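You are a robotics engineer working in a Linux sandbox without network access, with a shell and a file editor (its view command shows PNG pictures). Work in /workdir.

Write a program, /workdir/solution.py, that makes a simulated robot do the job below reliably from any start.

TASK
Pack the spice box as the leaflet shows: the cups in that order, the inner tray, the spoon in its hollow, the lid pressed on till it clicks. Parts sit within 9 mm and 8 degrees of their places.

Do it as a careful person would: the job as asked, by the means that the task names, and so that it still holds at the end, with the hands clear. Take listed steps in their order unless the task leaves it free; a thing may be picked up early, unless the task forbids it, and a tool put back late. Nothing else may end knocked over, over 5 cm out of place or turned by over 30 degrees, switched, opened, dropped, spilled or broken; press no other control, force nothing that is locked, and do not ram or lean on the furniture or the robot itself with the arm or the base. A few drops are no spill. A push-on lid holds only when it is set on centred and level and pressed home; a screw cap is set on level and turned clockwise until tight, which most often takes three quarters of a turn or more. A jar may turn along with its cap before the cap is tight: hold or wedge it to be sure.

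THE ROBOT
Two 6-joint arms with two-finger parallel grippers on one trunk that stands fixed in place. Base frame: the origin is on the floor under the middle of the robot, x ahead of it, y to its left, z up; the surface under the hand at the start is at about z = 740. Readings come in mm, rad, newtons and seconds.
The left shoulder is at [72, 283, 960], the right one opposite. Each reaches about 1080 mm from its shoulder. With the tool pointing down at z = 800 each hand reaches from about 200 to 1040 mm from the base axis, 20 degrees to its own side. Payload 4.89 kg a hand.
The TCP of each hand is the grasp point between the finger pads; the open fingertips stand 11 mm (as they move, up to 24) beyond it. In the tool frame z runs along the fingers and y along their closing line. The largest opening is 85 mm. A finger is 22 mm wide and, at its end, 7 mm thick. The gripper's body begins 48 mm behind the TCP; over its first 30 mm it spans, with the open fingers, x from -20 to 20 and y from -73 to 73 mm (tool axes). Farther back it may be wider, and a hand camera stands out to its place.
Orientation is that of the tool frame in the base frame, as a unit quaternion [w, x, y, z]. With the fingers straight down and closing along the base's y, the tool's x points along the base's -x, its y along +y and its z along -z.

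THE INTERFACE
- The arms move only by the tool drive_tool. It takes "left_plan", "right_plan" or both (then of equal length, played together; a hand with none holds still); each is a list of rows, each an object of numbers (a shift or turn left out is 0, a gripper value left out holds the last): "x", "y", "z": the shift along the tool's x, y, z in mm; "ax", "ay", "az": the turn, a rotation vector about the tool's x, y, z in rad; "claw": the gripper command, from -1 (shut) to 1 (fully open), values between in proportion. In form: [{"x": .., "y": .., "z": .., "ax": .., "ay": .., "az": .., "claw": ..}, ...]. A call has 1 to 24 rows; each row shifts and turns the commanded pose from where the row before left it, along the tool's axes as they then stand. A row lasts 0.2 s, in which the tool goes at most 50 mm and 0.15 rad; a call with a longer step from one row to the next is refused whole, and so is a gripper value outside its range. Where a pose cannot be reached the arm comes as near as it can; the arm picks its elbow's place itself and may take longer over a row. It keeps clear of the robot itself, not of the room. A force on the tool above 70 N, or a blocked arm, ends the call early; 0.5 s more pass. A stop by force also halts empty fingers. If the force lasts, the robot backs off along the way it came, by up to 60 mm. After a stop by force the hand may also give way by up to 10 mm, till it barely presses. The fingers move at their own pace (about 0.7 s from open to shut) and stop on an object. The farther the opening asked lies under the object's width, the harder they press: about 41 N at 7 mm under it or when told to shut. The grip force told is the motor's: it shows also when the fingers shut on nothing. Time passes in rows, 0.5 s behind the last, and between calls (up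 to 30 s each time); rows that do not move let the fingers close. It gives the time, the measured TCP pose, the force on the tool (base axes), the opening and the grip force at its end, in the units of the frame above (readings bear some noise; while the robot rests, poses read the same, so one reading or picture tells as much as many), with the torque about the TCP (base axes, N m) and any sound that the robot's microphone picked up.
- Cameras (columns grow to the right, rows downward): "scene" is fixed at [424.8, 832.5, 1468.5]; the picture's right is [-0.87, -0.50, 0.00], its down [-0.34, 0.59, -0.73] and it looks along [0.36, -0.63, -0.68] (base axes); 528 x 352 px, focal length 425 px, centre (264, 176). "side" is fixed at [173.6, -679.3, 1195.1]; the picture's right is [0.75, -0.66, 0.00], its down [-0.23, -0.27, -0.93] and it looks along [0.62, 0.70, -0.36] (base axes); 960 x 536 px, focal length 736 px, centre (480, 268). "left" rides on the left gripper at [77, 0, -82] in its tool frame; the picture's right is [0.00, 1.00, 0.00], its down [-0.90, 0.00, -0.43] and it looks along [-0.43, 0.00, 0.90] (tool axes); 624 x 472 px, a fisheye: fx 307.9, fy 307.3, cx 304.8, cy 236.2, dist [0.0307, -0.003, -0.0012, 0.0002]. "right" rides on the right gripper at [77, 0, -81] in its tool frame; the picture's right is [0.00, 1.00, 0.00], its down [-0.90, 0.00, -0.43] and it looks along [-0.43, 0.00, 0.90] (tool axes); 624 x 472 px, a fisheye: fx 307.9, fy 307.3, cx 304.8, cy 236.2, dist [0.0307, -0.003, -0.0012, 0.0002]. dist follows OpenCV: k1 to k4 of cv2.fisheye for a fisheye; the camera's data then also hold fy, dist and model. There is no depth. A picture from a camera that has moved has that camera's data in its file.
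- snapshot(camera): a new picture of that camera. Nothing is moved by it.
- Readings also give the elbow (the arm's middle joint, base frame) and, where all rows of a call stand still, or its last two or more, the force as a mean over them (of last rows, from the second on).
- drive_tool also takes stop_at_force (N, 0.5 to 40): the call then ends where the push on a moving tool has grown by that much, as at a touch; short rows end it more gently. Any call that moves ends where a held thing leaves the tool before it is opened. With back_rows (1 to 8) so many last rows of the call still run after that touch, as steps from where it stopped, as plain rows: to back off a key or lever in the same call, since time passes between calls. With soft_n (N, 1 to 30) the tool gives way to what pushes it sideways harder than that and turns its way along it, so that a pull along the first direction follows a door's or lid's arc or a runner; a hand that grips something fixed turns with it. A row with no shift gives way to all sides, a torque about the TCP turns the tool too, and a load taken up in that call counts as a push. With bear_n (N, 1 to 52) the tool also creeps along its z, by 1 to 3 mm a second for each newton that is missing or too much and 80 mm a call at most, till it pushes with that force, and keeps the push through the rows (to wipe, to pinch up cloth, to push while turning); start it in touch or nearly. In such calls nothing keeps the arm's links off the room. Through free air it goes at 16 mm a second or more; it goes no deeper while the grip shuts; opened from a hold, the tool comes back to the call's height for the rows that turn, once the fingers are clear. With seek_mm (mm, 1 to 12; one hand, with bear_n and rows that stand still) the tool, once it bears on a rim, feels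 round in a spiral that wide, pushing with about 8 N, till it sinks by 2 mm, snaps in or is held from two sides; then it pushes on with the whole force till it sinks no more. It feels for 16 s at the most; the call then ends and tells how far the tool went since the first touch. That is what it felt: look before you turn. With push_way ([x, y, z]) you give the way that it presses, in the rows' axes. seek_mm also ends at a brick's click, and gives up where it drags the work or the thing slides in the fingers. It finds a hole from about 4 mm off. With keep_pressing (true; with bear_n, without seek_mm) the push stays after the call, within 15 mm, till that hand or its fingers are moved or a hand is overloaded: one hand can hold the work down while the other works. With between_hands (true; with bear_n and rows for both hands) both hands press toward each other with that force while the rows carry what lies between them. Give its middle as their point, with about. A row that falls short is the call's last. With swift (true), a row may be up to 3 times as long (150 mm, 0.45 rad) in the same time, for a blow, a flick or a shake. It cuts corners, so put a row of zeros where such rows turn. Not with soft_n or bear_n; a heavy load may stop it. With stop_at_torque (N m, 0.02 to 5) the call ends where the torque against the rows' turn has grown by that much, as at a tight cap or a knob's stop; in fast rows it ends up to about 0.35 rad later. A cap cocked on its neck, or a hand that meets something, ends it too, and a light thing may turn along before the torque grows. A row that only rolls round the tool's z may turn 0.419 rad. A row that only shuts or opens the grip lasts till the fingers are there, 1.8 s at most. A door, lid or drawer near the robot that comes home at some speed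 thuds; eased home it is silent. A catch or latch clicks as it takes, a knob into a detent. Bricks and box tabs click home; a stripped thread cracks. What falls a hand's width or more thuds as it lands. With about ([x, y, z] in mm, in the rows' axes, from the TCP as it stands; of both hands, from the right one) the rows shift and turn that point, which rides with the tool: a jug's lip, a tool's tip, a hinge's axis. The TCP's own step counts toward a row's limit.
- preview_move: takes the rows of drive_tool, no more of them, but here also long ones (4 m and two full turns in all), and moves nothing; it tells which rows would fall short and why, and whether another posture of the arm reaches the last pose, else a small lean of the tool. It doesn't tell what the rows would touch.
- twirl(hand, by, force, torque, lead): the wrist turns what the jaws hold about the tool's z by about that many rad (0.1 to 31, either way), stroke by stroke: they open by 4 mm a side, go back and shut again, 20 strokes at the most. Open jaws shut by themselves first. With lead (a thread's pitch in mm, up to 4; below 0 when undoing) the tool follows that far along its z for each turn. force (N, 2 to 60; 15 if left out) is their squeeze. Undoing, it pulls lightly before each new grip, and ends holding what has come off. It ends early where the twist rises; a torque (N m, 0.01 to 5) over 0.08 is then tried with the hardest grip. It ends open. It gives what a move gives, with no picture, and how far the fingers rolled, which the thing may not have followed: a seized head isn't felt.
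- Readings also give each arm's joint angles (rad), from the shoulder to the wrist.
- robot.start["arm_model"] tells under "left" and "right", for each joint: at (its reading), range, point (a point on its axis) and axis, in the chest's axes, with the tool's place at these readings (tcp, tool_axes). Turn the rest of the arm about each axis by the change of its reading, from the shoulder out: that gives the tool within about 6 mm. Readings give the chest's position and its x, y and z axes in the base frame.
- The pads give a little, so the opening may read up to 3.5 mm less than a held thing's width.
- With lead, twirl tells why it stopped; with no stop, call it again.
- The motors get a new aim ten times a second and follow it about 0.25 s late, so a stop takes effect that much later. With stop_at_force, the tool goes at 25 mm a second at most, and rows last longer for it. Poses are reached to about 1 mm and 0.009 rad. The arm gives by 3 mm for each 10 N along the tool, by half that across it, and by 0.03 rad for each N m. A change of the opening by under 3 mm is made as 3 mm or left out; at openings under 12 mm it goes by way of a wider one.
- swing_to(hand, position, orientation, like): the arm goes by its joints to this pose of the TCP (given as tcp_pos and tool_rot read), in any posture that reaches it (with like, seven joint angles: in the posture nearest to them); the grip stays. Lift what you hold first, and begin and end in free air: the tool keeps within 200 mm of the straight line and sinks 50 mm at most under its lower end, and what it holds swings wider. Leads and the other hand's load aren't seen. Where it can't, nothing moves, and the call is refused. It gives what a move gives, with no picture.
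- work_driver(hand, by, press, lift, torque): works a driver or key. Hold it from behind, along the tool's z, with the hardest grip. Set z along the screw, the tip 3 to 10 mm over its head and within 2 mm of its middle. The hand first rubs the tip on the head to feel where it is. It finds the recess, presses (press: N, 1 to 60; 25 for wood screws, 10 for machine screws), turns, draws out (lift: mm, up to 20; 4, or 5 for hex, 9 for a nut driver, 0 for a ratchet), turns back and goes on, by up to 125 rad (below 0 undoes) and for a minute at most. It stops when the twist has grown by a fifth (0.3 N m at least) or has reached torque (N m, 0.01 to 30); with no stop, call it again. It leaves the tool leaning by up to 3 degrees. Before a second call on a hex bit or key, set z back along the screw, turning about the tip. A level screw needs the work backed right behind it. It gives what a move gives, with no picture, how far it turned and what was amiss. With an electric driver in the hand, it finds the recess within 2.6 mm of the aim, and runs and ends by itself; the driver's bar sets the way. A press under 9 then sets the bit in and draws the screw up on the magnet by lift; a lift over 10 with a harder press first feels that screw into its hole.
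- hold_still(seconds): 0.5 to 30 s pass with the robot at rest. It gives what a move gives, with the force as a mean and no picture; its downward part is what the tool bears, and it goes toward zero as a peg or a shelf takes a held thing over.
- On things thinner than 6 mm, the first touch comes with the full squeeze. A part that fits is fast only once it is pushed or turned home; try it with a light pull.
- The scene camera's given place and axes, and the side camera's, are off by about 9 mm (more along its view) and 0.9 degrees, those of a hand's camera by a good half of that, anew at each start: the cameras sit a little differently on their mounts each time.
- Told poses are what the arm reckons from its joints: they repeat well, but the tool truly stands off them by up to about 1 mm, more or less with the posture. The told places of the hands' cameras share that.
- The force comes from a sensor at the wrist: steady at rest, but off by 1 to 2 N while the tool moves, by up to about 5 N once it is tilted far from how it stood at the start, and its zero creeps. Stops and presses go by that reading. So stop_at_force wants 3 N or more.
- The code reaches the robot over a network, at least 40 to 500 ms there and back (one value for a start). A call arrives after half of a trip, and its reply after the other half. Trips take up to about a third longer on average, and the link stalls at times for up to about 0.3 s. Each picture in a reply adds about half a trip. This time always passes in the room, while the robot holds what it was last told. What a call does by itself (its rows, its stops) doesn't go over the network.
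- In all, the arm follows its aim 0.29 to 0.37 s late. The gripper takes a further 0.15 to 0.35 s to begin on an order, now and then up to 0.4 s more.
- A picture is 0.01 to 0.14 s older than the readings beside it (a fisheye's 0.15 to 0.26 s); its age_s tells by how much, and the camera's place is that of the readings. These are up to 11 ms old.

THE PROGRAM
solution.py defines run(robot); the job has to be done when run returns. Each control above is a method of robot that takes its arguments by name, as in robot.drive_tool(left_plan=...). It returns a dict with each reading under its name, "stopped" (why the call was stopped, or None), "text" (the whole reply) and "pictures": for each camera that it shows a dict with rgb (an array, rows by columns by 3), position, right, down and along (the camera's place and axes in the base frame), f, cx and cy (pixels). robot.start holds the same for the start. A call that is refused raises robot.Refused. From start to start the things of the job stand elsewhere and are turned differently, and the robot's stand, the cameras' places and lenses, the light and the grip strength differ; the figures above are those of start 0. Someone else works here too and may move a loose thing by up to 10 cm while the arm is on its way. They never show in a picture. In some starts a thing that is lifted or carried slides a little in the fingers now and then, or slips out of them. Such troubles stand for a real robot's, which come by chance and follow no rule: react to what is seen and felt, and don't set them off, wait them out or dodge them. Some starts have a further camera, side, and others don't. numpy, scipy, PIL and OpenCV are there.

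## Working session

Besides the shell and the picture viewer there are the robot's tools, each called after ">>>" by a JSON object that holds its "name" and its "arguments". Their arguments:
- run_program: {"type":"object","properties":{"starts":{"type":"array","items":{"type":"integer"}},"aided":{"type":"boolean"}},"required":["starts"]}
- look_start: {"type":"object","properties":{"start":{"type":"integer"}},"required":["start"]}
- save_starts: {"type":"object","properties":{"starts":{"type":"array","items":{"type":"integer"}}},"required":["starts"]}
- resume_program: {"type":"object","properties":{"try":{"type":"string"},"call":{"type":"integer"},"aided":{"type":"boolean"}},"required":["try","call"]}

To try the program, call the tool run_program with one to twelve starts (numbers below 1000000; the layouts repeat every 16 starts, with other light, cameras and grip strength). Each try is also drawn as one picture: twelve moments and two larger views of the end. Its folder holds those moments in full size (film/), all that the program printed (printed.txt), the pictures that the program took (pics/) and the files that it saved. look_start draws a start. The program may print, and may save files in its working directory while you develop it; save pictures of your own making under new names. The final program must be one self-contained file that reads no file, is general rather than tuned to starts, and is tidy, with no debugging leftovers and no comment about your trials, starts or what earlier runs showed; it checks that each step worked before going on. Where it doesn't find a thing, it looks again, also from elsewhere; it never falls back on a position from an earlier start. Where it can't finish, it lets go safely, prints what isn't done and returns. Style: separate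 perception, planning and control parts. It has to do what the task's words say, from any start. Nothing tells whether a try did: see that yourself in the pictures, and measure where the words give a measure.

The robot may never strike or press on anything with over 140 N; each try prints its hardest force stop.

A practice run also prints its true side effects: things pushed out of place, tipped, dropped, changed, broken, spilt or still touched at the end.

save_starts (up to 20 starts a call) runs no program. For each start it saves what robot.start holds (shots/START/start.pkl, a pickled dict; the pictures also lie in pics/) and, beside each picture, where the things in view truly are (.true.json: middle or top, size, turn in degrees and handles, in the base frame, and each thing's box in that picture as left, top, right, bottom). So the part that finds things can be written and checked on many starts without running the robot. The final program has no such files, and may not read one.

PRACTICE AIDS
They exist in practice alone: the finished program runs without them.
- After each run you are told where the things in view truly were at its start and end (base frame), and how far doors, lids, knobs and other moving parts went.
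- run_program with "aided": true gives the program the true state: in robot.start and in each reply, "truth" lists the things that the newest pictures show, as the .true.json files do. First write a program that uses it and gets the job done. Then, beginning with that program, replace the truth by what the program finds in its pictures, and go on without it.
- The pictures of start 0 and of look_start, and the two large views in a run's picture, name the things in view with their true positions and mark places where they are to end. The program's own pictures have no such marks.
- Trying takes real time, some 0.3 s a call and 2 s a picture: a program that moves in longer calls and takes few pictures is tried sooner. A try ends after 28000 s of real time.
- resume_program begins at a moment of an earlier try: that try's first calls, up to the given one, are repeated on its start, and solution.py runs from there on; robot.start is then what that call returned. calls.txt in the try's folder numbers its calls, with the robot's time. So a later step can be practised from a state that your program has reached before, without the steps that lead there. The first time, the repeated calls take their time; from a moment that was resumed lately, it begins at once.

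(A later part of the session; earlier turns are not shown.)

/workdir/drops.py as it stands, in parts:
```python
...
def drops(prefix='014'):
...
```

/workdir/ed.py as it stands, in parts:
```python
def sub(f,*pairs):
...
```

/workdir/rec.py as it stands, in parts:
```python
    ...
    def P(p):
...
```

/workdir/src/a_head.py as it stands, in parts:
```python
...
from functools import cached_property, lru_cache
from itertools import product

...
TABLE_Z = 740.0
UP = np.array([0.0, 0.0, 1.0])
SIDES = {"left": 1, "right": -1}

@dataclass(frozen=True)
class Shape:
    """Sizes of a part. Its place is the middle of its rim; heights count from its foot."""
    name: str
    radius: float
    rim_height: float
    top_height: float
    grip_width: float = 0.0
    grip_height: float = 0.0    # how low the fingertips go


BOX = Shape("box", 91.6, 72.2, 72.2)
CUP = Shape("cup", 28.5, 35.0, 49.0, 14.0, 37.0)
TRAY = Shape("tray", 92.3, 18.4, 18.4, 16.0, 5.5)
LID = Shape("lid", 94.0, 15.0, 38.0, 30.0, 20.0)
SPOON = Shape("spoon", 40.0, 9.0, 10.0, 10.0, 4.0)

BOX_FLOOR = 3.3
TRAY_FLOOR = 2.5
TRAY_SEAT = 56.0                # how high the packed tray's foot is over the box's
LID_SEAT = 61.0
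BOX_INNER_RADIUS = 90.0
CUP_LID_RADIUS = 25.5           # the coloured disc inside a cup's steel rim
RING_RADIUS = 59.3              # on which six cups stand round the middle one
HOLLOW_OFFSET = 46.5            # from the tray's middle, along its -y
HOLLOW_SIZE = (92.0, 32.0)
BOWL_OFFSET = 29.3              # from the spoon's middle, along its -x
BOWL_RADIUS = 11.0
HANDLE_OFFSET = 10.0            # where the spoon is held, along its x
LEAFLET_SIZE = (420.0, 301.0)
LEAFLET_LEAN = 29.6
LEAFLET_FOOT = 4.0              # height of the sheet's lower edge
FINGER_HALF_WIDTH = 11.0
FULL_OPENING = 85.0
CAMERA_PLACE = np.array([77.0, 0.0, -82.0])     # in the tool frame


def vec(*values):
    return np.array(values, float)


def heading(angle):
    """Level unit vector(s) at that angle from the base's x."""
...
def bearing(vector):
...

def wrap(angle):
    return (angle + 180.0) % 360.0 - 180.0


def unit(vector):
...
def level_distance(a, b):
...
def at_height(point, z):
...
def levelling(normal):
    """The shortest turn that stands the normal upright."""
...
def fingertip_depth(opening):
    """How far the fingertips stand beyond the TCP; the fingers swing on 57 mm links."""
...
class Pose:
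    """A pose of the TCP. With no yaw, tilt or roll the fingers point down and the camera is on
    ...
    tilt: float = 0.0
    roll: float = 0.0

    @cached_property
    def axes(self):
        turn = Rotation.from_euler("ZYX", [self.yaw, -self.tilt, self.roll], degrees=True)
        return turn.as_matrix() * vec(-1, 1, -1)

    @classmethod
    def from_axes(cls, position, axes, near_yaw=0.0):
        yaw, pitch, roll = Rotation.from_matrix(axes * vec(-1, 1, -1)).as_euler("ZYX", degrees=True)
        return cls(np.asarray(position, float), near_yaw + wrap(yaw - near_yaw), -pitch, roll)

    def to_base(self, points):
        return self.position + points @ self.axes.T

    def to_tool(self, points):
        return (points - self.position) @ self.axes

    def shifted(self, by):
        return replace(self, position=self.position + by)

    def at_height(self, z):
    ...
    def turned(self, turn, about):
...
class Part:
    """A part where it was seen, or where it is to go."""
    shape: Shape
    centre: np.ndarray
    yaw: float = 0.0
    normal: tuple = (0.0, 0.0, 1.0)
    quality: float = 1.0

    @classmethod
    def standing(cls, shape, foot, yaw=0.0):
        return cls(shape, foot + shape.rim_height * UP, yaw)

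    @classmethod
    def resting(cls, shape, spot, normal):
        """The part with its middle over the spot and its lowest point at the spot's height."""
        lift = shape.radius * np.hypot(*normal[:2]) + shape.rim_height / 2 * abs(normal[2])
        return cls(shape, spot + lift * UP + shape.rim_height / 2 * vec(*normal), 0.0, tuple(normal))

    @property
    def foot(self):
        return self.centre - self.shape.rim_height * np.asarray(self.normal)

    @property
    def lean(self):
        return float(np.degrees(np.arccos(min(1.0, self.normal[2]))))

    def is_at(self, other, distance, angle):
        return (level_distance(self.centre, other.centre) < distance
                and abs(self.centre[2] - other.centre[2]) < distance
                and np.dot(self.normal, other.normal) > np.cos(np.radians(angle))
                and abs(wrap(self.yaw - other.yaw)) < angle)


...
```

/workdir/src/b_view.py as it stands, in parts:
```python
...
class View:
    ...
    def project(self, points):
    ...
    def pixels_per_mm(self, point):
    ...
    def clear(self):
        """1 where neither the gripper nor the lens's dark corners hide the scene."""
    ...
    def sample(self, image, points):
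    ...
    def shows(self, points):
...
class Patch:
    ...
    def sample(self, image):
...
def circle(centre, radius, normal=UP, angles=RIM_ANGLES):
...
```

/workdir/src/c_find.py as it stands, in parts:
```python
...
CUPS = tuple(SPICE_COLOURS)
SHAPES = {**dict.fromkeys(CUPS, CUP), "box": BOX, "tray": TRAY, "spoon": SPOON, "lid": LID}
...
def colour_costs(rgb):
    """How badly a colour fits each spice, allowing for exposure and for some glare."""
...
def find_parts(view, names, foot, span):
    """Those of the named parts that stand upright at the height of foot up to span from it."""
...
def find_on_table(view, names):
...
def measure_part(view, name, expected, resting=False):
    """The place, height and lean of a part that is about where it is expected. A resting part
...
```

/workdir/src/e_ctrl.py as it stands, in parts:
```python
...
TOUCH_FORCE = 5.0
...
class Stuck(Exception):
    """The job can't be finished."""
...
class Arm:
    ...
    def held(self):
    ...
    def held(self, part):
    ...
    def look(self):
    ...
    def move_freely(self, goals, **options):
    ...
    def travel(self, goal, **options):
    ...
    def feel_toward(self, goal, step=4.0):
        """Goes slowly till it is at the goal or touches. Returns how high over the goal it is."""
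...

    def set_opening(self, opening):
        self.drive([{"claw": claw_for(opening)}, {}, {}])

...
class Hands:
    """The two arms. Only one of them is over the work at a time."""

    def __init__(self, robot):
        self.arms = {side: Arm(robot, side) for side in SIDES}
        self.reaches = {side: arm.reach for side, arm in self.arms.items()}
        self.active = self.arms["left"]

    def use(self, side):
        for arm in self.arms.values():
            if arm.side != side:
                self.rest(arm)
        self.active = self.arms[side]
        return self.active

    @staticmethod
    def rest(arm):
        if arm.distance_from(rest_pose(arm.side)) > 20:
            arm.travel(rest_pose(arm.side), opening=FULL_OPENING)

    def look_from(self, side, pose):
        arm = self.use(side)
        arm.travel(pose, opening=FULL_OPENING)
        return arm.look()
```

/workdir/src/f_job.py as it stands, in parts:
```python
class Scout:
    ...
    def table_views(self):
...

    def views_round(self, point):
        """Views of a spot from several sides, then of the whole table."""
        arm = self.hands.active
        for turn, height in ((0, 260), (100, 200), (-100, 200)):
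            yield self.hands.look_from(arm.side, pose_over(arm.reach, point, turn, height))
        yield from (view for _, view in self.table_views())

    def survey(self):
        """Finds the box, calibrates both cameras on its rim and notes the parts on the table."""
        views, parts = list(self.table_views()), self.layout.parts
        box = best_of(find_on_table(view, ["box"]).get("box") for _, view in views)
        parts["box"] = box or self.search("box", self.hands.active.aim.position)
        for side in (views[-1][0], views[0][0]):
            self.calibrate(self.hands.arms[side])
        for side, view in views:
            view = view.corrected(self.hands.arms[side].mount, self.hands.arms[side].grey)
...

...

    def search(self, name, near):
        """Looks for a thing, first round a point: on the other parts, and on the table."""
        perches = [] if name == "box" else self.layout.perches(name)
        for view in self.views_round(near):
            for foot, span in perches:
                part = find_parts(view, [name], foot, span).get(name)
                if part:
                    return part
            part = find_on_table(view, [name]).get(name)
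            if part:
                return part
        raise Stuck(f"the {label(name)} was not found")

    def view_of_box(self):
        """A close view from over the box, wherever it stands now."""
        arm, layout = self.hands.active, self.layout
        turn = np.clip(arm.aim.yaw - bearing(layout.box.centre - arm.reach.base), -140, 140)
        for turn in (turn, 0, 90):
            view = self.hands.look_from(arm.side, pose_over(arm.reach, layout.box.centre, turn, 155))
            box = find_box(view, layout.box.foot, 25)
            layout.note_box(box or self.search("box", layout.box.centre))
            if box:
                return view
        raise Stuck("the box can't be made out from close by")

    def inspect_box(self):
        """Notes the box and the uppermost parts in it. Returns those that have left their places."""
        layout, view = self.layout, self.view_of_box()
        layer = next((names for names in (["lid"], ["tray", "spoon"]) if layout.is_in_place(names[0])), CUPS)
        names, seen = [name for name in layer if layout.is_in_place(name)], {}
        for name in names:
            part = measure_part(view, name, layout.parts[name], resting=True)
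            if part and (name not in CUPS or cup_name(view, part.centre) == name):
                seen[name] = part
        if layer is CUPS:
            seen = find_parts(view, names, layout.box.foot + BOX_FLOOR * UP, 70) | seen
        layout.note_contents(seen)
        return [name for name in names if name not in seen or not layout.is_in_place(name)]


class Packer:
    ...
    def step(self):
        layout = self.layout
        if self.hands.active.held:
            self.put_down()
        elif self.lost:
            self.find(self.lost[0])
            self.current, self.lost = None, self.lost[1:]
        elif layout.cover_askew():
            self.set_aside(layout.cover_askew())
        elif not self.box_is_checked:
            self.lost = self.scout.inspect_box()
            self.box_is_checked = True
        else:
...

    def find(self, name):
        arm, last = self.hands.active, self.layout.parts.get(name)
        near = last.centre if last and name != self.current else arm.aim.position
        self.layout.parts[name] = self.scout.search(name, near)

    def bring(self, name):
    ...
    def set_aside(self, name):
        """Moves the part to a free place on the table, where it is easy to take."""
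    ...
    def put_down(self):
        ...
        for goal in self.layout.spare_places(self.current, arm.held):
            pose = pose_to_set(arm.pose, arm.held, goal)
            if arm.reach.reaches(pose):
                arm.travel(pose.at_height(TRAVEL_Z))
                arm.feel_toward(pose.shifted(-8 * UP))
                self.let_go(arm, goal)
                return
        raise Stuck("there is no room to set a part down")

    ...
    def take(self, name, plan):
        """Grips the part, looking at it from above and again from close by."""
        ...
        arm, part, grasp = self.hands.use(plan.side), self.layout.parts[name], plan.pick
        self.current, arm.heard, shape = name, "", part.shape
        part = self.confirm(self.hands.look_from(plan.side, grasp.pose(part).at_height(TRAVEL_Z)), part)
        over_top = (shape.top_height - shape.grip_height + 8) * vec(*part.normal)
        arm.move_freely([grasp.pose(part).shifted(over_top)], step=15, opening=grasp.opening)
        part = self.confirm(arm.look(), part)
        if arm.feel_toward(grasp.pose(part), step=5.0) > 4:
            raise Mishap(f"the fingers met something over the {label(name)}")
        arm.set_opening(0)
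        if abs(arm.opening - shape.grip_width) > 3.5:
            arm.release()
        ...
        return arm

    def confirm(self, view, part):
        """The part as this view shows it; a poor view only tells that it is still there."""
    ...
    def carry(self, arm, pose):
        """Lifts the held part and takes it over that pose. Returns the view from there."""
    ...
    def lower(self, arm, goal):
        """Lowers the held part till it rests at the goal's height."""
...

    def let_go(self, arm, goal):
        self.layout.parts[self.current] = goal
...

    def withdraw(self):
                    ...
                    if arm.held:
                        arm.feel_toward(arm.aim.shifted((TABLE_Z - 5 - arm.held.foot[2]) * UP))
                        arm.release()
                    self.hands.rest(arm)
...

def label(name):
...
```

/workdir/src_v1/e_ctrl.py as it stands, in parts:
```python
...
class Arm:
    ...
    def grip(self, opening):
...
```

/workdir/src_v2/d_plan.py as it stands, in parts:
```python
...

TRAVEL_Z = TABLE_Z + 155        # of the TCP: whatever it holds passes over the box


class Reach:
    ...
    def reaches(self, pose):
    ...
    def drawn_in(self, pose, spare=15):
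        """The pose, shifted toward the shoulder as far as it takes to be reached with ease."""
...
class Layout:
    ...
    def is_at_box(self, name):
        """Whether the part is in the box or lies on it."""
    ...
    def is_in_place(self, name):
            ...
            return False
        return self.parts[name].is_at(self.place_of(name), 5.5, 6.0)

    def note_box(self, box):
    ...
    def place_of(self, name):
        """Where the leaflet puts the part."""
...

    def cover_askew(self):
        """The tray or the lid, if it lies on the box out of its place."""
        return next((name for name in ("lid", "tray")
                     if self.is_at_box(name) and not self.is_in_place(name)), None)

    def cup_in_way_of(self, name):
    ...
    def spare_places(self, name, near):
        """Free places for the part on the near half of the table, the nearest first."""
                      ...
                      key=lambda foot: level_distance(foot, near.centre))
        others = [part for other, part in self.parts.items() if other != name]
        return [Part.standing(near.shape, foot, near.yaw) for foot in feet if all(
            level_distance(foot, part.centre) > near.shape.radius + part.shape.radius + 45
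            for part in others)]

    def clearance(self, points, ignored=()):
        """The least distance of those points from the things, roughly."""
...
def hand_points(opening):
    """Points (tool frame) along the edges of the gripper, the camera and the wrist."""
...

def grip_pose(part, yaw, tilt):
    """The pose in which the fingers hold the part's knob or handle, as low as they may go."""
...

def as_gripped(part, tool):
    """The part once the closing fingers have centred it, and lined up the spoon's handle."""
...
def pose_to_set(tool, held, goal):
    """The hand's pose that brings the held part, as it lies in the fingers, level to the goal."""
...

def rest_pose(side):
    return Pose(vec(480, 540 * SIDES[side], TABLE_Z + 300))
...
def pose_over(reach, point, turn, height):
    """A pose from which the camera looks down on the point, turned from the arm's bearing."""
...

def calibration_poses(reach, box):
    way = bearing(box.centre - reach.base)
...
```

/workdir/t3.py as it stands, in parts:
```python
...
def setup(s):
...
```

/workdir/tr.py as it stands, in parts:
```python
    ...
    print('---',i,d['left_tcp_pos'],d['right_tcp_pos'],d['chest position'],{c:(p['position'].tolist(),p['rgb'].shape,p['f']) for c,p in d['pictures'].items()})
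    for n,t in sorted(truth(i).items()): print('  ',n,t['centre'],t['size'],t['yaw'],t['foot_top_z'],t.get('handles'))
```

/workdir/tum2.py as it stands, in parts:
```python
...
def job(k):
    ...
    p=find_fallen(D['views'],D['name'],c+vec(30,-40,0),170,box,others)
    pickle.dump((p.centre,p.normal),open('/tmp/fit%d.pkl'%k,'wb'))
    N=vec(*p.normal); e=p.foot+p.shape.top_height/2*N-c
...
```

```bash
cd /workdir && cat > src/c_g_fallen.py <<'E'
# ---- Parts that have fallen ----------------------------------------------------------

EDGE_WAYS = 12
HALF_RING = heading(np.linspace(0, 180, 9)) / np.cos(np.pi / 16)
DRUM_OUTLINE = np.concatenate([HALF_RING + UP, HALF_RING[-1:], HALF_RING[::-1] - UP, HALF_RING[:1],
                               HALF_RING * vec(1, -1, 0) + UP])
# The cylinder by which a round part is known from any side: radius, and depth under the rim.
DRUMS = {CUP: (CUP_BODY_WIDTH / 2, 34.0), TRAY: (TRAY.radius, 2.0), LID: (LID.radius, 2.0)}


def edge_map(view, box):
    """For each pixel and direction, how plainly an edge runs there. The box's rim counts little."""
    image = np.log(cv2.GaussianBlur(view.rgb, (0, 0), 0.8) + 15)
    slope = (cv2.Sobel(image, -1, 1, 0) + 1j * cv2.Sobel(image, -1, 0, 1)) / 8
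    slope = np.take_along_axis(slope, abs(slope).argmax(2)[..., None], 2)
    ways = (np.arange(EDGE_WAYS) + 0.5) * np.pi / EDGE_WAYS
    edges = np.sin(np.angle(slope) - ways) ** 16 * abs(slope) ** 2 / (abs(slope) ** 2 + 0.04 ** 2)
    rim = view.project(circle(box.centre, BOX.radius)).round().astype(np.int32)
    return (edges * cv2.polylines(view.clear.copy(), [rim], True, 0.3, 5)[..., None]).astype(np.float32)


def drum_support(view, edges, middles, axes, radius, depth):
    """How much of the visible outline of each cylinder runs along edges."""
    sight = view.origin - middles
    axes = axes * np.sign(np.sum(axes * sight, 1))[:, None]
    side = unit(np.cross(axes, sight))
    frames = np.stack([radius * side, radius * np.cross(side, axes), depth / 2 * axes], 1)
    pixels = view.project(middles[:, None] + DRUM_OUTLINE @ frames)
    across, down = np.diff(pixels, axis=1).T
    way = np.floor(np.arctan2(down, across) * EDGE_WAYS / np.pi).astype(int) % EDGE_WAYS
    column, row = ((pixels[:, 1:] + pixels[:, :-1] + 1) / 2).astype(int).T
    return edges[row.clip(0, len(edges) - 1), column.clip(0, edges.shape[1] - 1), way].mean(0)


def drum_guesses(shape, near, span, box):
    """A grid of middles and axes: resting on the table, or also higher up where the box is."""
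    step, count, steepest = (9, 50, 90) if shape is CUP else (14, 70, 50)
    z = np.linspace(1, np.cos(np.radians(steepest)), count)[:, None]
    axes = heading(137.5 * np.arange(count)) * np.sqrt(1 - z ** 2) + z * UP
    line = np.arange(-span, span + 1, step)
    feet = at_height(near, TABLE_Z + 2) + vec(*product(line, line, np.arange(0, 80, step)))
    feet = vec(*[foot for foot in feet if level_distance(foot, near) < span
                 and (foot[2] < TABLE_Z + 3 or level_distance(foot, box.centre) < BOX.radius + 10)])
    lifts = [shape.half_height(axis) * UP + (shape.rim_height - DRUMS[shape][1]) / 2 * axis for axis in axes]
    return (feet[:, None] + lifts).reshape(-1, 3), np.tile(axes, (len(feet), 1))


def find_drum(views, maps, shape, guesses, taken):
    """The middle, axis and support of the cylinder that the views bear out best, away from the
    taken spots. The best guesses are varied, less each time, and must lie ever closer to edges."""
    (middles, axes), chance = guesses, np.random.default_rng(0)
    for play, keep in zip((1, 0.65, 0.4, 0.25, 0.13, 0.07, 0.03), (2000, 1000, 300, 100, 30, 10, 1)):
        play *= np.sqrt(shape.radius)
        batches, supports = np.array_split(np.arange(len(axes)), len(axes) // 3000 + 1), []
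        for view, edges in zip(views, maps):
            size = 2 * round(play * view.pixels_per_mm(middles.mean(0))) + 1
            edges = cv2.dilate(edges, cv2.getStructuringElement(cv2.MORPH_ELLIPSE, (size, size)))
            supports.append(np.concatenate([
                drum_support(view, edges, middles[batch], axes[batch], *DRUMS[shape]) for batch in batches]))
        support = np.sort(supports, 0)[-5:].mean(0)
        for spot in taken:
            support[np.linalg.norm(middles - spot, axis=1) < 30] = 0
        best = np.argsort(-support)[:keep]
        change = chance.normal(0, 0.6 * play, (2, 25, len(best), 3))
        change[:, 0] = 0
        middles = (middles[best] + change[0]).reshape(-1, 3)
        axes = unit(axes[best] + change[1] / shape.radius).reshape(-1, 3)
    return middles[0], axes[0], support.max()


def knob_evidence(views, maps, name, cup):
    """Above zero if the views that face the cup's top show a knob of its colour there."""
    depth, normal = CUP.top_height - CUP.rim_height, vec(*cup.normal)
    knob, evidence = cup.centre + depth / 2 * normal, [0.0]
    for view, edges in zip(views, maps):
        if normal @ unit(view.origin - knob) > -0.1 and view.shows(knob):
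            outline = drum_support(view, cv2.dilate(edges, None), knob[None], normal[None],
                                   CUP.grip_width / 2, depth)[0]
            has_colour = CUPS[colour_costs(view.sample(view.rgb, knob)).argmin()] == name
            evidence.append(has_colour + 2 * outline - 1.1)
    return np.mean(evidence)


def find_fallen(views, name, near, span, box, others):
    """The likeliest place of a round part that may lie any way, from views all round it."""
    shape, maps = SHAPES[name], [edge_map(view, box) for view in views]
    taken = [other.middle for other in others if shape is CUP or other.foot[2] < TABLE_Z + 2]
    middle, axis, support = find_drum(views, maps, shape, drum_guesses(shape, near, span, box), taken)
    ends = [Part(shape, middle + DRUMS[shape][1] / 2 * normal, 0.0, tuple(normal), support, has_fallen=True)
            for normal in (axis, -axis)]
    return max(ends, key=lambda cup: knob_evidence(views, maps, name, cup)) if shape is CUP else ends[0]


def is_upturned(view, spoon):
    """Whether the spoon shows the back of its bowl, which lacks the bright brass edge."""
    bowl = spoon.centre - BOWL_OFFSET * heading(spoon.yaw)
    yellowness = view.rgb @ np.float32([-0.45, 1, -0.55])
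    edge, within = (np.percentile(np.max([view.sample(yellowness, circle(bowl, r)) for r in radii], 0), 25)
                    for radii in (range(9, 13), range(3, 8)))
    return edge < 0.37 * within


E
python3 - <<'E'
from ed import sub
sub('a_head.py','''    @classmethod
    def resting(cls, shape, spot, normal):
        """The part with its middle over the spot and its lowest point at the spot's height."""
        lift = shape.radius * np.hypot(*normal[:2]) + shape.rim_height / 2 * abs(normal[2])
        return cls(shape, spot + lift * UP + shape.rim_height / 2 * vec(*normal), 0.0, tuple(normal))

''','',
'''    @property
    def lean(self):
        return float(np.degrees(np.arccos(min(1.0, self.normal[2]))))
''','''    @property
    def middle(self):
        return (self.centre + self.foot) / 2

    @property
    def lowest(self):
        return self.middle[2] - self.shape.half_height(self.normal)

    @property
    def lean(self):
        return lean_of(self.normal)
''',
'''    quality: float = 1.0
''','''    quality: float = 1.0
    has_fallen: bool = False    # it leans, lies on its side or is upside down
''',
'''    grip_height: float = 0.0    # how low the fingertips go
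''','''    grip_height: float = 0.0    # how low the fingertips go

    def half_height(self, normal):
        """How far the body's middle is over its lowest point, with its axis along the normal."""
        return self.radius * np.hypot(*normal[:2]) + self.rim_height / 2 * abs(normal[2])
''',
'''def wrap(angle):''','''def lean_of(axis):
    return float(np.degrees(np.arccos(np.clip(axis[2], -1, 1))))


def wrap(angle):''',
'''CUP_LID_RADIUS =''','''CUP_BODY_WIDTH = 54.6
CUP_LID_RADIUS =''')

sub('d_plan.py',
'''TRAVEL_Z = TABLE_Z + 155        # of the TCP: whatever it holds passes over the box
''','''TRAVEL_Z = TABLE_Z + 155        # of the TCP: whatever it holds passes over the box
STEEPEST_TILT = 50
''',
'''        return self.parts[name].is_at(self.place_of(name), 5.5, 6.0)
''','''        return self.parts[name].is_at(self.place_of(name), 5.5, 6.0) and not self.parts[name].has_fallen
''',
'''    def cover_askew(self):
        """The tray or the lid, if it lies on the box out of its place."""
        return next((name for name in ("lid", "tray")
                     if self.is_at_box(name) and not self.is_in_place(name)), None)
''','''    def part_askew(self):
        """A part that has fallen over, or the tray or the lid if it lies on the box out of its place."""
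        fallen = [name for name, part in self.parts.items() if part.has_fallen]
        covers = [name for name in ("lid", "tray") if self.is_at_box(name) and not self.is_in_place(name)]
        return next(iter(fallen + covers), None)
''',
'''        others = [part for other, part in self.parts.items() if other != name]
        return [Part.standing(near.shape, foot, near.yaw) for foot in feet if all(
            level_distance(foot, part.centre) > near.shape.radius + part.shape.radius + 45
            for part in others)]
''','''        return [Part.standing(near.shape, foot, near.yaw) for foot in feet if all(
            level_distance(foot, part.centre) > near.shape.radius + part.shape.radius + 45
            for other, part in self.parts.items() if other != name)]
''')
s=open('src/d_plan.py').read()
a=s.index('def grip_pose'); b=s.index('def as_gripped')
s=s[:a]+s[b:]
a=s.index('@dataclass(frozen=True)\nclass Grasp'); b=s.index('def rest_pose')
s=s[:a]+'''@dataclass(frozen=True)
class Grasp:
    """How a hand is turned against a part, and how far it is open, to take it or to leave it.
    width is that of what it holds: a knob, the spoon's handle or a fallen cup's body."""
    yaw: float
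    tilt: float
    width: float
    opening: float
    cost: float = 0.0

    def pose(self, part):
        """The hand's pose, with the fingers as far round the part as they may go."""
        if self.width == CUP_BODY_WIDTH:
            height, toward_corner, overlap = CUP.rim_height / 2, 0.0, 8.0
        else:
            toward_corner = 7.0 * np.clip(self.tilt / 25, -1, 1)
            overlap = max(0, abs(self.tilt) - STEEPEST_TILT) / 8
            height = part.shape.grip_height + (
                FINGER_HALF_WIDTH - abs(toward_corner)) * abs(np.sin(np.radians(self.tilt)))
        spot = part.foot + height * UP
        if part.shape is SPOON:
            spot = spot + HANDLE_OFFSET * heading(part.yaw) - 2.5 * part.has_fallen * UP
        pose = Pose(spot, self.yaw, self.tilt)
        pose = pose.shifted(-pose.axes @ vec(toward_corner, 0, fingertip_depth(self.width) - overlap))
        return pose.turned(levelling(part.normal).inv(), part.foot) if part.lean > 1 else pose

    def approach(self, part):
        """The pose from which the open fingers go straight to the grip."""
        pose, shape = self.pose(part), part.shape
        if part.has_fallen and shape is CUP:
            return pose.shifted(-(self.width / 2 + 15) * pose.axes[:, 2])
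        return pose.shifted((shape.top_height - shape.grip_height + 8) * vec(*part.normal))


@dataclass(frozen=True, eq=False)
class Transfer:
    side: str
    pick: Grasp
    place: Grasp
    goal: Part
    cost: float


def rated(grasp, layout, reach, name, part):
    """The grasp with the cost of its strain, and of things near the hand or in the camera's
    sight; None if it won't do."""
    pose = grasp.pose(part)
    lean = lean_of(-pose.axes[:, 2])
    if (part.has_fallen and lean > STEEPEST_TILT + 1) or reach.strain(pose) == np.inf:
        return None
    poses = [pose] + [grasp.approach(part).shifted(up * UP) for up in (0, 25) if part.has_fallen]
    strain = max(reach.strain(pose), reach.strain(poses[-1].at_height(TRAVEL_Z)))
    hand = hand_points(grasp.opening)
    over_table = np.min(pose.to_base(hand)[:, 2] - 12 * (hand[:, 2] < -40)) - TABLE_Z
    if strain == np.inf or over_table < 0:
        return None
    gap = layout.clearance(np.concatenate([each.to_base(hand) for each in poses]), [name])
    if gap < 1.5:
        return None
    sight_gap = layout.clearance(np.linspace(part.centre, pose.to_base(CAMERA_PLACE), 25), [name])
    cost = strain + 0.3 * lean + 2 * max(0, 7 - gap) + 0.1 * max(0, 25 - gap)
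    return replace(grasp, cost=grasp.cost + cost + (not part.has_fallen) * max(0, 15 - sight_gap))


def grasp_choices(layout, part, tilt, width, skews=(0,)):
    """Grasps all round the part. The spoon is held across its handle, or that many degrees askew."""
    cramped = part.shape is not LID and level_distance(part.centre, layout.box.centre) < BOX.radius
    opening = width + (11 if part.has_fallen else 7 if cramped else 22)
    if part.shape is SPOON:
        return [Grasp(wrap(part.yaw) + turn + skew, tilt, width, opening + abs(skew) / 3, 0.3 * abs(skew))
                for turn in range(-360, 361, 180) for skew in ((0,) if cramped else skews)]
    return [Grasp(wrap(part.yaw) + turn, tilt, width, opening) for turn in range(-400, 401, 10)]


def feasible(grasps, layout, reach, name, part):
    return list(filter(None, (rated(grasp, layout, reach, name, part) for grasp in grasps)))


def cheapest(choices):
    return min(filter(None, choices), key=lambda choice: choice.cost, default=None)


def repeat_cost(layout, name, pick):
    """Steers away from grasps like those that were made on the part more than once."""
    return 6 * max(0, sum(abs(wrap(pick.yaw - tried.yaw)) < 45 for tried in layout.tried[name]) - 1)


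def pairing_cost(layout, part, goal, pick, place):
    """Infinite unless the two grasps give the part its yaw. Low if the hand turns little and
    the camera is over the box's middle, the tray's hollow or the spoon's bowl."""
    cost = pick.cost + place.cost + 0.015 * abs(place.yaw - pick.yaw) + 0.02 * max(0, pick.tilt) ** 2
    if part.shape not in (TRAY, SPOON):
        return cost - 0.03 * heading(place.yaw) @ np.clip(goal.centre - layout.box.centre, -60, 60)
    if abs(wrap(place.yaw - pick.yaw - goal.yaw + part.yaw)) > (1 if part.shape is TRAY else 60):
        return np.inf
    return cost + 0.04 * abs(wrap(place.yaw - goal.yaw - (90 if part.shape is TRAY else 0)))


def plan_transfer(layout, reaches, name, goal):
    """The best way to bring a part to a goal in one grip, or None. Far parts are reached by
    leaning the hand about its closing line, which keeps the pads upright."""
    part, width, best = layout.parts[name], goal.shape.grip_width, None
    tilts = sorted(range(-STEEPEST_TILT, STEEPEST_TILT // 2 + 1, 5), key=abs)
    for tilt, (side, reach) in product(tilts, reaches.items()):
        if best and 0.6 * abs(tilt) > best.cost + 2:
            break
        picks = grasp_choices(layout, part, tilt, width, range(-40, 41, 10))
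        picks = feasible(picks, layout, reach, name, part)
        places = picks and feasible(grasp_choices(layout, goal, tilt, width), layout, reach, name, goal)
        for pick, place in product(picks, places):
            cost = pairing_cost(layout, part, goal, pick, place) + repeat_cost(layout, name, pick)
            if cost < (best.cost if best else np.inf):
                best = Transfer(side, pick, place, goal, cost)
    return best


def plan_standing_up(layout, reaches, name, goal):
    """The best way to stand a fallen cup up, by its knob or its body. Where the hand can't lean
    far enough, the cup is set down leaning, and rocks upright or gets a second grip."""
    cup, plans = layout.parts[name], []
    for (side, reach), width in product(reaches.items(), (CUP.grip_width, CUP_BODY_WIDTH)):
        limit = 90 if width == CUP.grip_width else 180
        picks = [cheapest(replace(pick, cost=pick.cost + repeat_cost(layout, name, pick)) for pick in
                          feasible(grasp_choices(layout, cup, tilt, width), layout, reach, name, cup))
                 for tilt in range(-limit, limit + 1, 10)]
        places = [cheapest(feasible(grasp_choices(layout, goal, tilt, width)[::3], layout, reach, name, goal))
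                  for tilt in range(-STEEPEST_TILT, STEEPEST_TILT + 1, 10)]
        for pick, place in product(filter(None, picks), filter(None, places)):
            lean_left = abs(pick.tilt - place.tilt)
            cost = pick.cost + place.cost + 0.5 * lean_left + 20 * (lean_left > 40)
            if lean_left <= 110:
                plans.append(Transfer(side, pick, place, goal, cost))
    return cheapest(plans)


def plan_turning_over(layout, reaches, name, goal):
    """The best way to stand the upturned spoon on its bowl's tip, leaning a little past upright."""
    spoon, plans = layout.parts[name], []
    raised = replace(goal, centre=goal.centre + SPOON.radius * UP)
    for side, reach in reaches.items():
        picks = [Grasp(wrap(spoon.yaw) + turn, 35, SPOON.grip_width, 30) for turn in (-180, 180)]
        places = [Grasp(yaw, -70, SPOON.grip_width, 30) for yaw in range(-240, 241, 15)]
        for pick, place in product(feasible(picks, layout, reach, name, spoon),
                                   feasible(places, layout, reach, name, raised)):
            sideways = abs(np.sin(np.radians(place.yaw - bearing(goal.centre - reach.base))))
            plans.append(Transfer(side, pick, place, raised, pick.cost + place.cost + 10 * sideways))
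    return cheapest(plans) or plan_transfer(layout, reaches, name, replace(goal, yaw=180.0))


def plan_setting_aside(layout, reaches, name):
    """The best way to get a part to a free place on the table, the right way up, or None."""
    part = layout.parts[name]
    righting = {CUP: plan_standing_up, SPOON: plan_turning_over} if part.has_fallen else {}
    plans = (righting.get(part.shape, plan_transfer)(layout, reaches, name, goal)
             for goal in layout.spare_places(name, part)[:40:8])
    return next(filter(None, plans), None)


'''+s[b:]
s=s.replace('''def calibration_poses(reach, box):''','''def poses_round(layout, reach, point):
    """Poses from which the camera sees a spot from above, and then from all sides."""
    point = at_height(point, TABLE_Z + 30)
    poses = [Pose(point, bearing(point - reach.base) + turn, 15) for turn in (-30, -90, -150, 30, 90, 150)]
    poses = [reach.drawn_in(pose.shifted(-pose.axes @ vec(-10, 0, 195))) for pose in poses]
    return [pose_over(reach, point, 0, 260)] + [
        pose for pose in poses if layout.clearance(pose.to_base(hand_points(FULL_OPENING))) > 30]


def calibration_poses(reach, box):''')
open('src/d_plan.py','w').write(s)

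s=open('src/f_job.py').read()
a=s.index('    def views_round'); b=s.index('    def survey')
s=s[:a]+s[b:]
a=s.index('    def search'); b=s.index('    def view_of_box')
s=s[:a]+'''    def search(self, name, near):
        """Looks for a thing round a point, and then wherever views of the whole table hint at it."""
        for point in chain([near], self.hints(name)):
            part = self.search_round(name, point)
            if part:
                return part
        raise Stuck(f"the {label(name)} was not found")

    def hints(self, name):
        views = []
        for _, view in self.table_views():
            views.append(view)
            part = self.sight(view, name)
            if part:
                yield part.centre
        if SHAPES[name] in DRUMS:
            parts = [self.sight_fallen(views, name, vec(x, y, 0))
                     for x, y in product((650, 920), range(-540, 541, 270))]
            yield from (part.middle for part in sorted(parts, key=lambda part: -part.quality)[:3])

    def search_round(self, name, point):
        """The thing as two views agree on it. Where none do, it doesn't stand level."""
        arm, views, sightings = self.hands.nearest(point), [], {}
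        for pose in poses_round(self.layout, arm.reach, point):
            views.append(self.hands.look_from(arm.side, pose))
            part = self.sight(views[-1], name)
            for view, earlier in sightings.items() if part else ():
                if part.is_at(earlier, 5, 8):
                    upturned = name == "spoon" and is_upturned(view, earlier) and is_upturned(views[-1], part)
                    return replace(earlier, has_fallen=upturned)
            if part:
                sightings[views[-1]] = part
        if SHAPES[name] not in DRUMS:
            return next(iter(sightings.values()), None)
        part = self.sight_fallen(views, name, point)
        if part.quality < 0.4:
            return None
        level = part.lean < 5 and measure_part(views[0], name, replace(part, has_fallen=False))
        return level or part

    def sight(self, view, name):
        """The thing, if the view shows it standing level on another part or on the table."""
        perches = [] if name == "box" else self.layout.perches(name)
        found = (find_parts(view, [name], foot, span) for foot, span in perches)
        return (next(filter(None, found), None) or find_on_table(view, [name])).get(name)

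    def sight_fallen(self, views, name, point):
        box = self.layout.box
        others = {other: part for other, part in self.layout.parts.items() if other not in (name, "box")}
        others |= find_parts(views[0], set(others) & set(CUPS), box.foot + BOX_FLOOR * UP, 70)
        return find_fallen(views, name, point, 190, box, others.values())

'''+s[b:]
open('src/f_job.py','w').write(s)
sub('a_head.py','from itertools import product','from itertools import chain, product')
sub('e_ctrl.py','''    @staticmethod
    def rest(arm):''','''    def nearest(self, point):
        """The arm that is over the work, unless the point lies well on the other's side."""
        return max(self.arms.values(), key=lambda arm: SIDES[arm.side] * point[1] + 400 * (arm is self.active))

    @staticmethod
    def rest(arm):''',
'''    def set_opening(self, opening):''','''    def touch_down(self):
        """Lowers what it holds straight down till that rests on something."""
        self.feel_toward(self.aim.shifted((TABLE_Z - 8 - self.held.lowest) * UP))

    def set_opening(self, opening):''')
sub('f_job.py','''        elif layout.cover_askew():
            self.set_aside(layout.cover_askew())
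''','''        elif layout.part_askew():
            self.set_aside(layout.part_askew())
''',
'''        arm, last = self.hands.active, self.layout.parts.get(name)
        near = last.centre if last and name != self.current else arm.aim.position
        self.layout.parts[name] = self.scout.search(name, near)
''','''        """Looks for a part where it was; if it was being handled, a little behind the hand."""
        near, last = self.hands.active.aim.position, self.layout.parts.get(name)
        if last:
            way_back = at_height(last.centre - near, 0)
            near = near + way_back / (max(1, np.linalg.norm(way_back) / 60) if name == self.current else 1)
        self.layout.parts[name] = self.scout.search(name, near)
''',
'''        layout = self.layout
        for goal in layout.spare_places(name, layout.parts[name])[:40:8]:
            plan = plan_transfer(layout, self.hands.reaches, name, goal)
            if plan:
                arm = self.take(name, plan)
                self.carry(arm, plan.place.pose(goal))
                self.lower(arm, goal)
                self.let_go(arm, goal)
                return
        raise Stuck(f"the {label(name)} lies where no hand can take it")
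''','''        plan = plan_setting_aside(self.layout, self.hands.reaches, name)
        if not plan:
            raise Stuck(f"the {label(name)} lies where no hand can take it")
        arm = self.take(name, plan)
        self.leave_on_table(arm, plan.place.pose(plan.goal), plan.goal)
''',
'''            pose = pose_to_set(arm.pose, arm.held, goal)
            if arm.reach.reaches(pose):
                arm.travel(pose.at_height(TRAVEL_Z))
                arm.feel_toward(pose.shifted(-8 * UP))
                self.let_go(arm, goal)
                return
''','''            pose = arm.aim.shifted(goal.middle - arm.held.middle)
            if arm.reach.reaches(pose):
                self.leave_on_table(arm, pose, goal)
                return
''',
'''        self.current, arm.heard, shape = name, "", part.shape
        part = self.confirm(self.hands.look_from(plan.side, grasp.pose(part).at_height(TRAVEL_Z)), part)
        over_top = (shape.top_height - shape.grip_height + 8) * vec(*part.normal)
        arm.move_freely([grasp.pose(part).shifted(over_top)], step=15, opening=grasp.opening)
        part = self.confirm(arm.look(), part)
''','''        self.current, arm.heard = name, ""
        arm.travel(grasp.approach(part).at_height(TRAVEL_Z), opening=FULL_OPENING)
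        if part.has_fallen:
            arm.set_opening(grasp.opening)
            arm.move_freely([grasp.approach(part)], step=5.0, stop_at_force=TOUCH_FORCE)
        else:
            part = self.confirm(arm.look(), part)
            arm.move_freely([grasp.approach(part)], step=15, opening=grasp.opening)
            part = self.confirm(arm.look(), part)
''','abs(arm.opening - shape.grip_width) > 3.5','abs(arm.opening - grasp.width) > 3.5',
'''    def let_go(self, arm, goal):''','''    def leave_on_table(self, arm, pose, goal):
        """Sets the held part down under that pose. How it comes to rest has yet to be seen."""
        arm.travel(pose.at_height(TRAVEL_Z), step=35)
        arm.touch_down()
        self.lost = [self.current]
        self.let_go(arm, goal)

    def let_go(self, arm, goal):''',
'''                        arm.feel_toward(arm.aim.shifted((TABLE_Z - 5 - arm.held.foot[2]) * UP))
''','''                        arm.touch_down()
''')
E
bash build.sh; cat t3.py
```

```text
from dev import *
import json
def truth(s):
    T={}
    for f in glob.glob(f'/workdir/shots/{s}/pics/*.true.json'):
        for t in json.load(open(f))['things']: T[short(t['name'])]=t
    return T
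def setup(s):
    st=pickle.load(open(f'shots/{s}/start.pkl','rb'))
    R={h:Reach(st['arm_model'][h],vec(*st['chest position'])) for h in SIDES}
    L=Layout();L.drawn={'white': None, 'green': -30, 'red': 30, 'yellow': 90, 'brown': 150, 'orange': 210, 'black': 270}
    for n,t in truth(s).items():
        if n in SHAPES: L.parts[n]=Part.standing(SHAPES[n],vec(*t['centre'][:2],740),t['yaw'] if n in('tray','spoon') else 0.)
    L.leaflet=Leaflet(vec(max(1010,L.box.centre[0]+290),L.box.centre[1],744),0)
    return L,R
if __name__=='__main__':
  for s in range(16):
    L,R=setup(s);out=[];t=time.time()
    for n in L.unpacked:
        if n not in L.parts: L.parts[n]=L.place_of(n);out.append(n+'?');continue
        p=plan_transfer(L,R,n,L.goal_of(n))
        if not p:
            q=plan_transfer(L,R,n,L.spare_places(n,L.parts[n])[0]);out.append(f'{n}:ASIDE {q and q.pick}')
        elif p.cost>12: out.append(f'{n}:{p.side[0]}{p.pick.tilt},{p.pick.yaw:.0f}>{p.place.yaw:.0f} o{p.pick.opening:.0f} c{p.cost:.0f}')
        L.parts[n]=L.place_of(n)
    print(s,round(time.time()-t,1),' | '.join(out))
```

```bash
cd /workdir && export OMP_NUM_THREADS=1 OPENBLAS_NUM_THREADS=1; python3 t3.py | cut -c1-220 > /tmp/t3.txt &
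cd /workdir; cat > t11.py <<'E'
from drops import *
from t3 import setup
for k,D in enumerate(drops()):
    T={}
    for v in D['views']: T.update(v.T)
    n=D['name']; t=T[n]
    if t['tilt']<5 or (n=='spoon' and t['tilt']<170): continue
    L,R=setup(int(D['run'][-3:])%16)
    for m,u in T.items():
        if m in SHAPES and m!=n:
            if u['tilt']<5 and u['centre'][2]<780: L.parts[m]=Part.standing(SHAPES[m],vec(*u['centre'][:2],u['foot_top_z'][0]))
            else: L.parts.pop(m,None)
    if n=='spoon':
        L.parts={'box':L.box,'lid':L.parts['lid'],'tray':L.place_of('tray'),n:replace(Part.standing(SPOON,vec(*t['centre'][:2],740),t['yaw']),has_fallen=True)}
    else:
        c,N=pickle.load(open('/tmp/fit%d.pkl'%k,'rb'))
        if k==9: c,N=c-35*vec(*N),tuple(-vec(*N))
        L.parts[n]=Part(SHAPES[n],c,0.,N,has_fallen=True)
    t0=time.time(); p=plan_setting_aside(L,R,n); P=L.parts[n]
    q=p and p.pick.pose(P)
    print(k,n,'lean %.0f r %.0f dir %.0f'%(P.lean,level_distance(P.middle,L.box.centre),wrap(bearing(P.normal)-bearing(P.middle-L.box.centre))),p and '%s w%.0f rel %d -> %d world yaw %.0f tilt %.0f roll %.0f ->yaw %.0f cost %.0f'%(p.side[0],p.pick.width,p.pick.tilt,p.place.tilt,q.yaw,q.tilt,q.roll,p.place.yaw,p.cost),'%.0fs'%(time.time()-t0),flush=True)
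E
OMP_NUM_THREADS=1 timeout 560 python3 t11.py; cat /tmp/t3.txt
```

```text
0 red lean 83 r 57 dir -2 None 36s
1 yellow lean 89 r 120 dir -1 l w55 rel 40 -> 40 world yaw 101 tilt -49 roll 10 ->yaw -10 cost 29 8s
2 brown lean 89 r 52 dir 91 r w14 rel 70 -> 50 world yaw 89 tilt -17 roll -30 ->yaw 50 cost 48 8s
4 black lean 90 r 117 dir -5 l w14 rel 50 -> 50 world yaw 34 tilt -37 roll -23 ->yaw -10 cost 28 9s
5 spoon lean 0 r 216 dir -69 l w10 rel 35 -> -70 world yaw -86 tilt 35 roll 0 ->yaw 150 cost 38 0s
6 tray lean 19 r 190 dir 42 l w16 rel 0 -> 0 world yaw 89 tilt -7 roll -18 ->yaw 90 cost 8 3s
7 red lean 90 r 117 dir -2 l w14 rel 80 -> 50 world yaw -41 tilt -10 roll 1 ->yaw -70 cost 35 7s
8 yellow lean 91 r 116 dir -1 l w14 rel 50 -> 50 world yaw 41 tilt -41 roll -9 ->yaw -100 cost 29 5s
9 brown lean 149 r 204 dir -153 r w55 rel -110 -> -50 world yaw -36 tilt 39 roll 11 ->yaw -70 cost 80 7s
10 orange lean 90 r 346 dir 111 None 26s
11 black lean 43 r 124 dir 2 l w14 rel 30 -> 30 world yaw 10 tilt -13 roll -3 ->yaw -40 cost 14 6s
13 tray lean 14 r 30 dir 178 l w16 rel -10 -> -10 world yaw 90 tilt 3 roll 3 ->yaw 90 cost 6 2s
15 brown lean 70 r 59 dir 173 l w55 rel 30 -> 30 world yaw 79 tilt -40 roll -8 ->yaw 80 cost 30 7s
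16 orange lean 92 r 59 dir -144 None 34s
18 spoon lean 0 r 159 dir -36 l w10 rel 0 -> 0 world yaw 17 tilt 0 roll 0 ->yaw 0 cost 8 1s
19 lid lean 10 r 46 dir -2 l w30 rel 0 -> 0 world yaw -100 tilt -10 roll 2 ->yaw -100 cost 3 2s
21 brown lean 59 r 60 dir 178 r w14 rel -40 -> -40 world yaw -29 tilt 19 roll 3 ->yaw -10 cost 20 9s
22 orange lean 87 r 140 dir 40 r w14 rel 60 -> 50 world yaw -25 tilt -26 roll -12 ->yaw 20 cost 31 7s
25 green lean 91 r 59 dir -126 None 30s
26 red lean 91 r 56 dir -179 r w55 rel 50 -> 40 world yaw 140 tilt -41 roll 4 ->yaw 50 cost 33 6s
27 yellow lean 64 r 63 dir -177 l w14 rel -30 -> -30 world yaw 40 tilt 34 roll 9 ->yaw 50 cost 22 7s
28 brown lean 93 r 54 dir 29 l w55 rel -110 -> -50 world yaw 148 tilt -15 roll 29 ->yaw 80 cost 90 6s
29 orange lean 89 r 117 dir 3 l w14 rel 80 -> 50 world yaw -17 tilt -9 roll -16 ->yaw -70 cost 37 5s
32 tray lean 26 r 166 dir -3 l w16 rel 0 -> 0 world yaw 89 tilt -26 roll -3 ->yaw 90 cost 9 2s
35 yellow lean 89 r 117 dir 1 l w14 rel 40 -> 40 world yaw 79 tilt -48 roll -13 ->yaw -40 cost 29 6s
36 brown lean 148 r 54 dir 96 None 38s
38 black lean 76 r 67 dir 180 l w14 rel -50 -> -50 world yaw 9 tilt 26 roll -5 ->yaw 80 cost 25 7s
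40 tray lean 28 r 161 dir 1 l w16 rel 0 -> 0 world yaw 93 tilt -25 roll 12 ->yaw 90 cost 10 2s
41 green lean 92 r 58 dir 107 r w14 rel 90 -> 50 world yaw 58 tilt -2 roll -18 ->yaw 50 cost 54 6s
42 red lean 24 r 21 dir -92 r w14 rel 0 -> 0 world yaw 42 tilt 10 roll -22 ->yaw -10 cost 8 9s
44 brown lean 28 r 125 dir -163 r w55 rel 20 -> 20 world yaw 91 tilt -8 roll -7 ->yaw -10 cost 12 9s
45 orange lean 91 r 112 dir 6 r w14 rel 80 -> 50 world yaw -11 tilt -11 roll 14 ->yaw 20 cost 37 5s
50 brown lean 91 r 112 dir -2 r w55 rel -50 -> -50 world yaw 101 tilt 41 roll 6 ->yaw -70 cost 31 6s
51 black lean 92 r 58 dir 111 None 25s
52 spoon lean 0 r 163 dir -91 l w10 rel 35 -> -70 world yaw -47 tilt 35 roll 0 ->yaw -15 cost 33 0s
53 tray lean 28 r 157 dir -1 l w16 rel 0 -> 0 world yaw 93 tilt -26 roll 13 ->yaw 90 cost 10 3s
0 11.7 red:r-20,170>130 o36 c20 | brown:l15,0>40 o36 c15 | lid:r0,20>20 o52 c14
1 16.7 red:r-25,170>130 o36 c22 | lid:r0,30>30 o52 c14
2 13.6 red:r15,10>-40 o36 c15 | lid:r0,30>30 o52 c14
3 10.8 black:l10,-10>-160 o36 c13 | spoon:r-30,182>90 o32 c34 | lid:r0,0>0 o52 c14
4 15.9 yellow:l15,-10>-10 o36 c14 | lid:r0,0>0 o52 c14
5 14.5 orange:r15,40>100 o36 c15 | lid:l0,-30>-30 o52 c14
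6 19.6 red:r15,20>-40 o36 c16 | spoon:l-20,100>-90 o32 c21 | lid:r0,10>10 o52 c14
7 13.2 red:l-20,130>130 o36 c18 | lid:r0,30>30 o52 c14
8 13.2 white:r-15,-130>-130 o36 c12 | black:l-25,140>20 o36 c22 | spoon:l-35,144>-90 o32 c28 | lid:r0,30>30 o52 c14
9 12.3 orange:r15,30>100 o36 c16 | black:l15,-50>-160 o36 c17 | lid:r0,0>0 o52 c14
10 10.4 white:r-25,-150>-130 o36 c18 | spoon:l20,27>-90 o32 c24 | lid:r0,10>10 o52 c14
11 11.8 green:r15,-10>-100 o36 c16 | brown:r20,30>40 o36 c21 | lid:r0,10>10 o52 c14
12 10.4 orange:r-35,170>-30 o36 c32 | lid:r0,-10>-10 o52 c14
13 12.1 green:r-35,-160>110 o36 c55 | lid:r0,30>30 o52 c14
14 12.1 brown:r-25,-150>-130 o36 c22 | orange:r15,30>100 o36 c15 | lid:l0,-30>-30 o52 c14
15 12.1 red:l-30,140>130 o36 c26 | lid:l0,-30>-30 o52 c14
```

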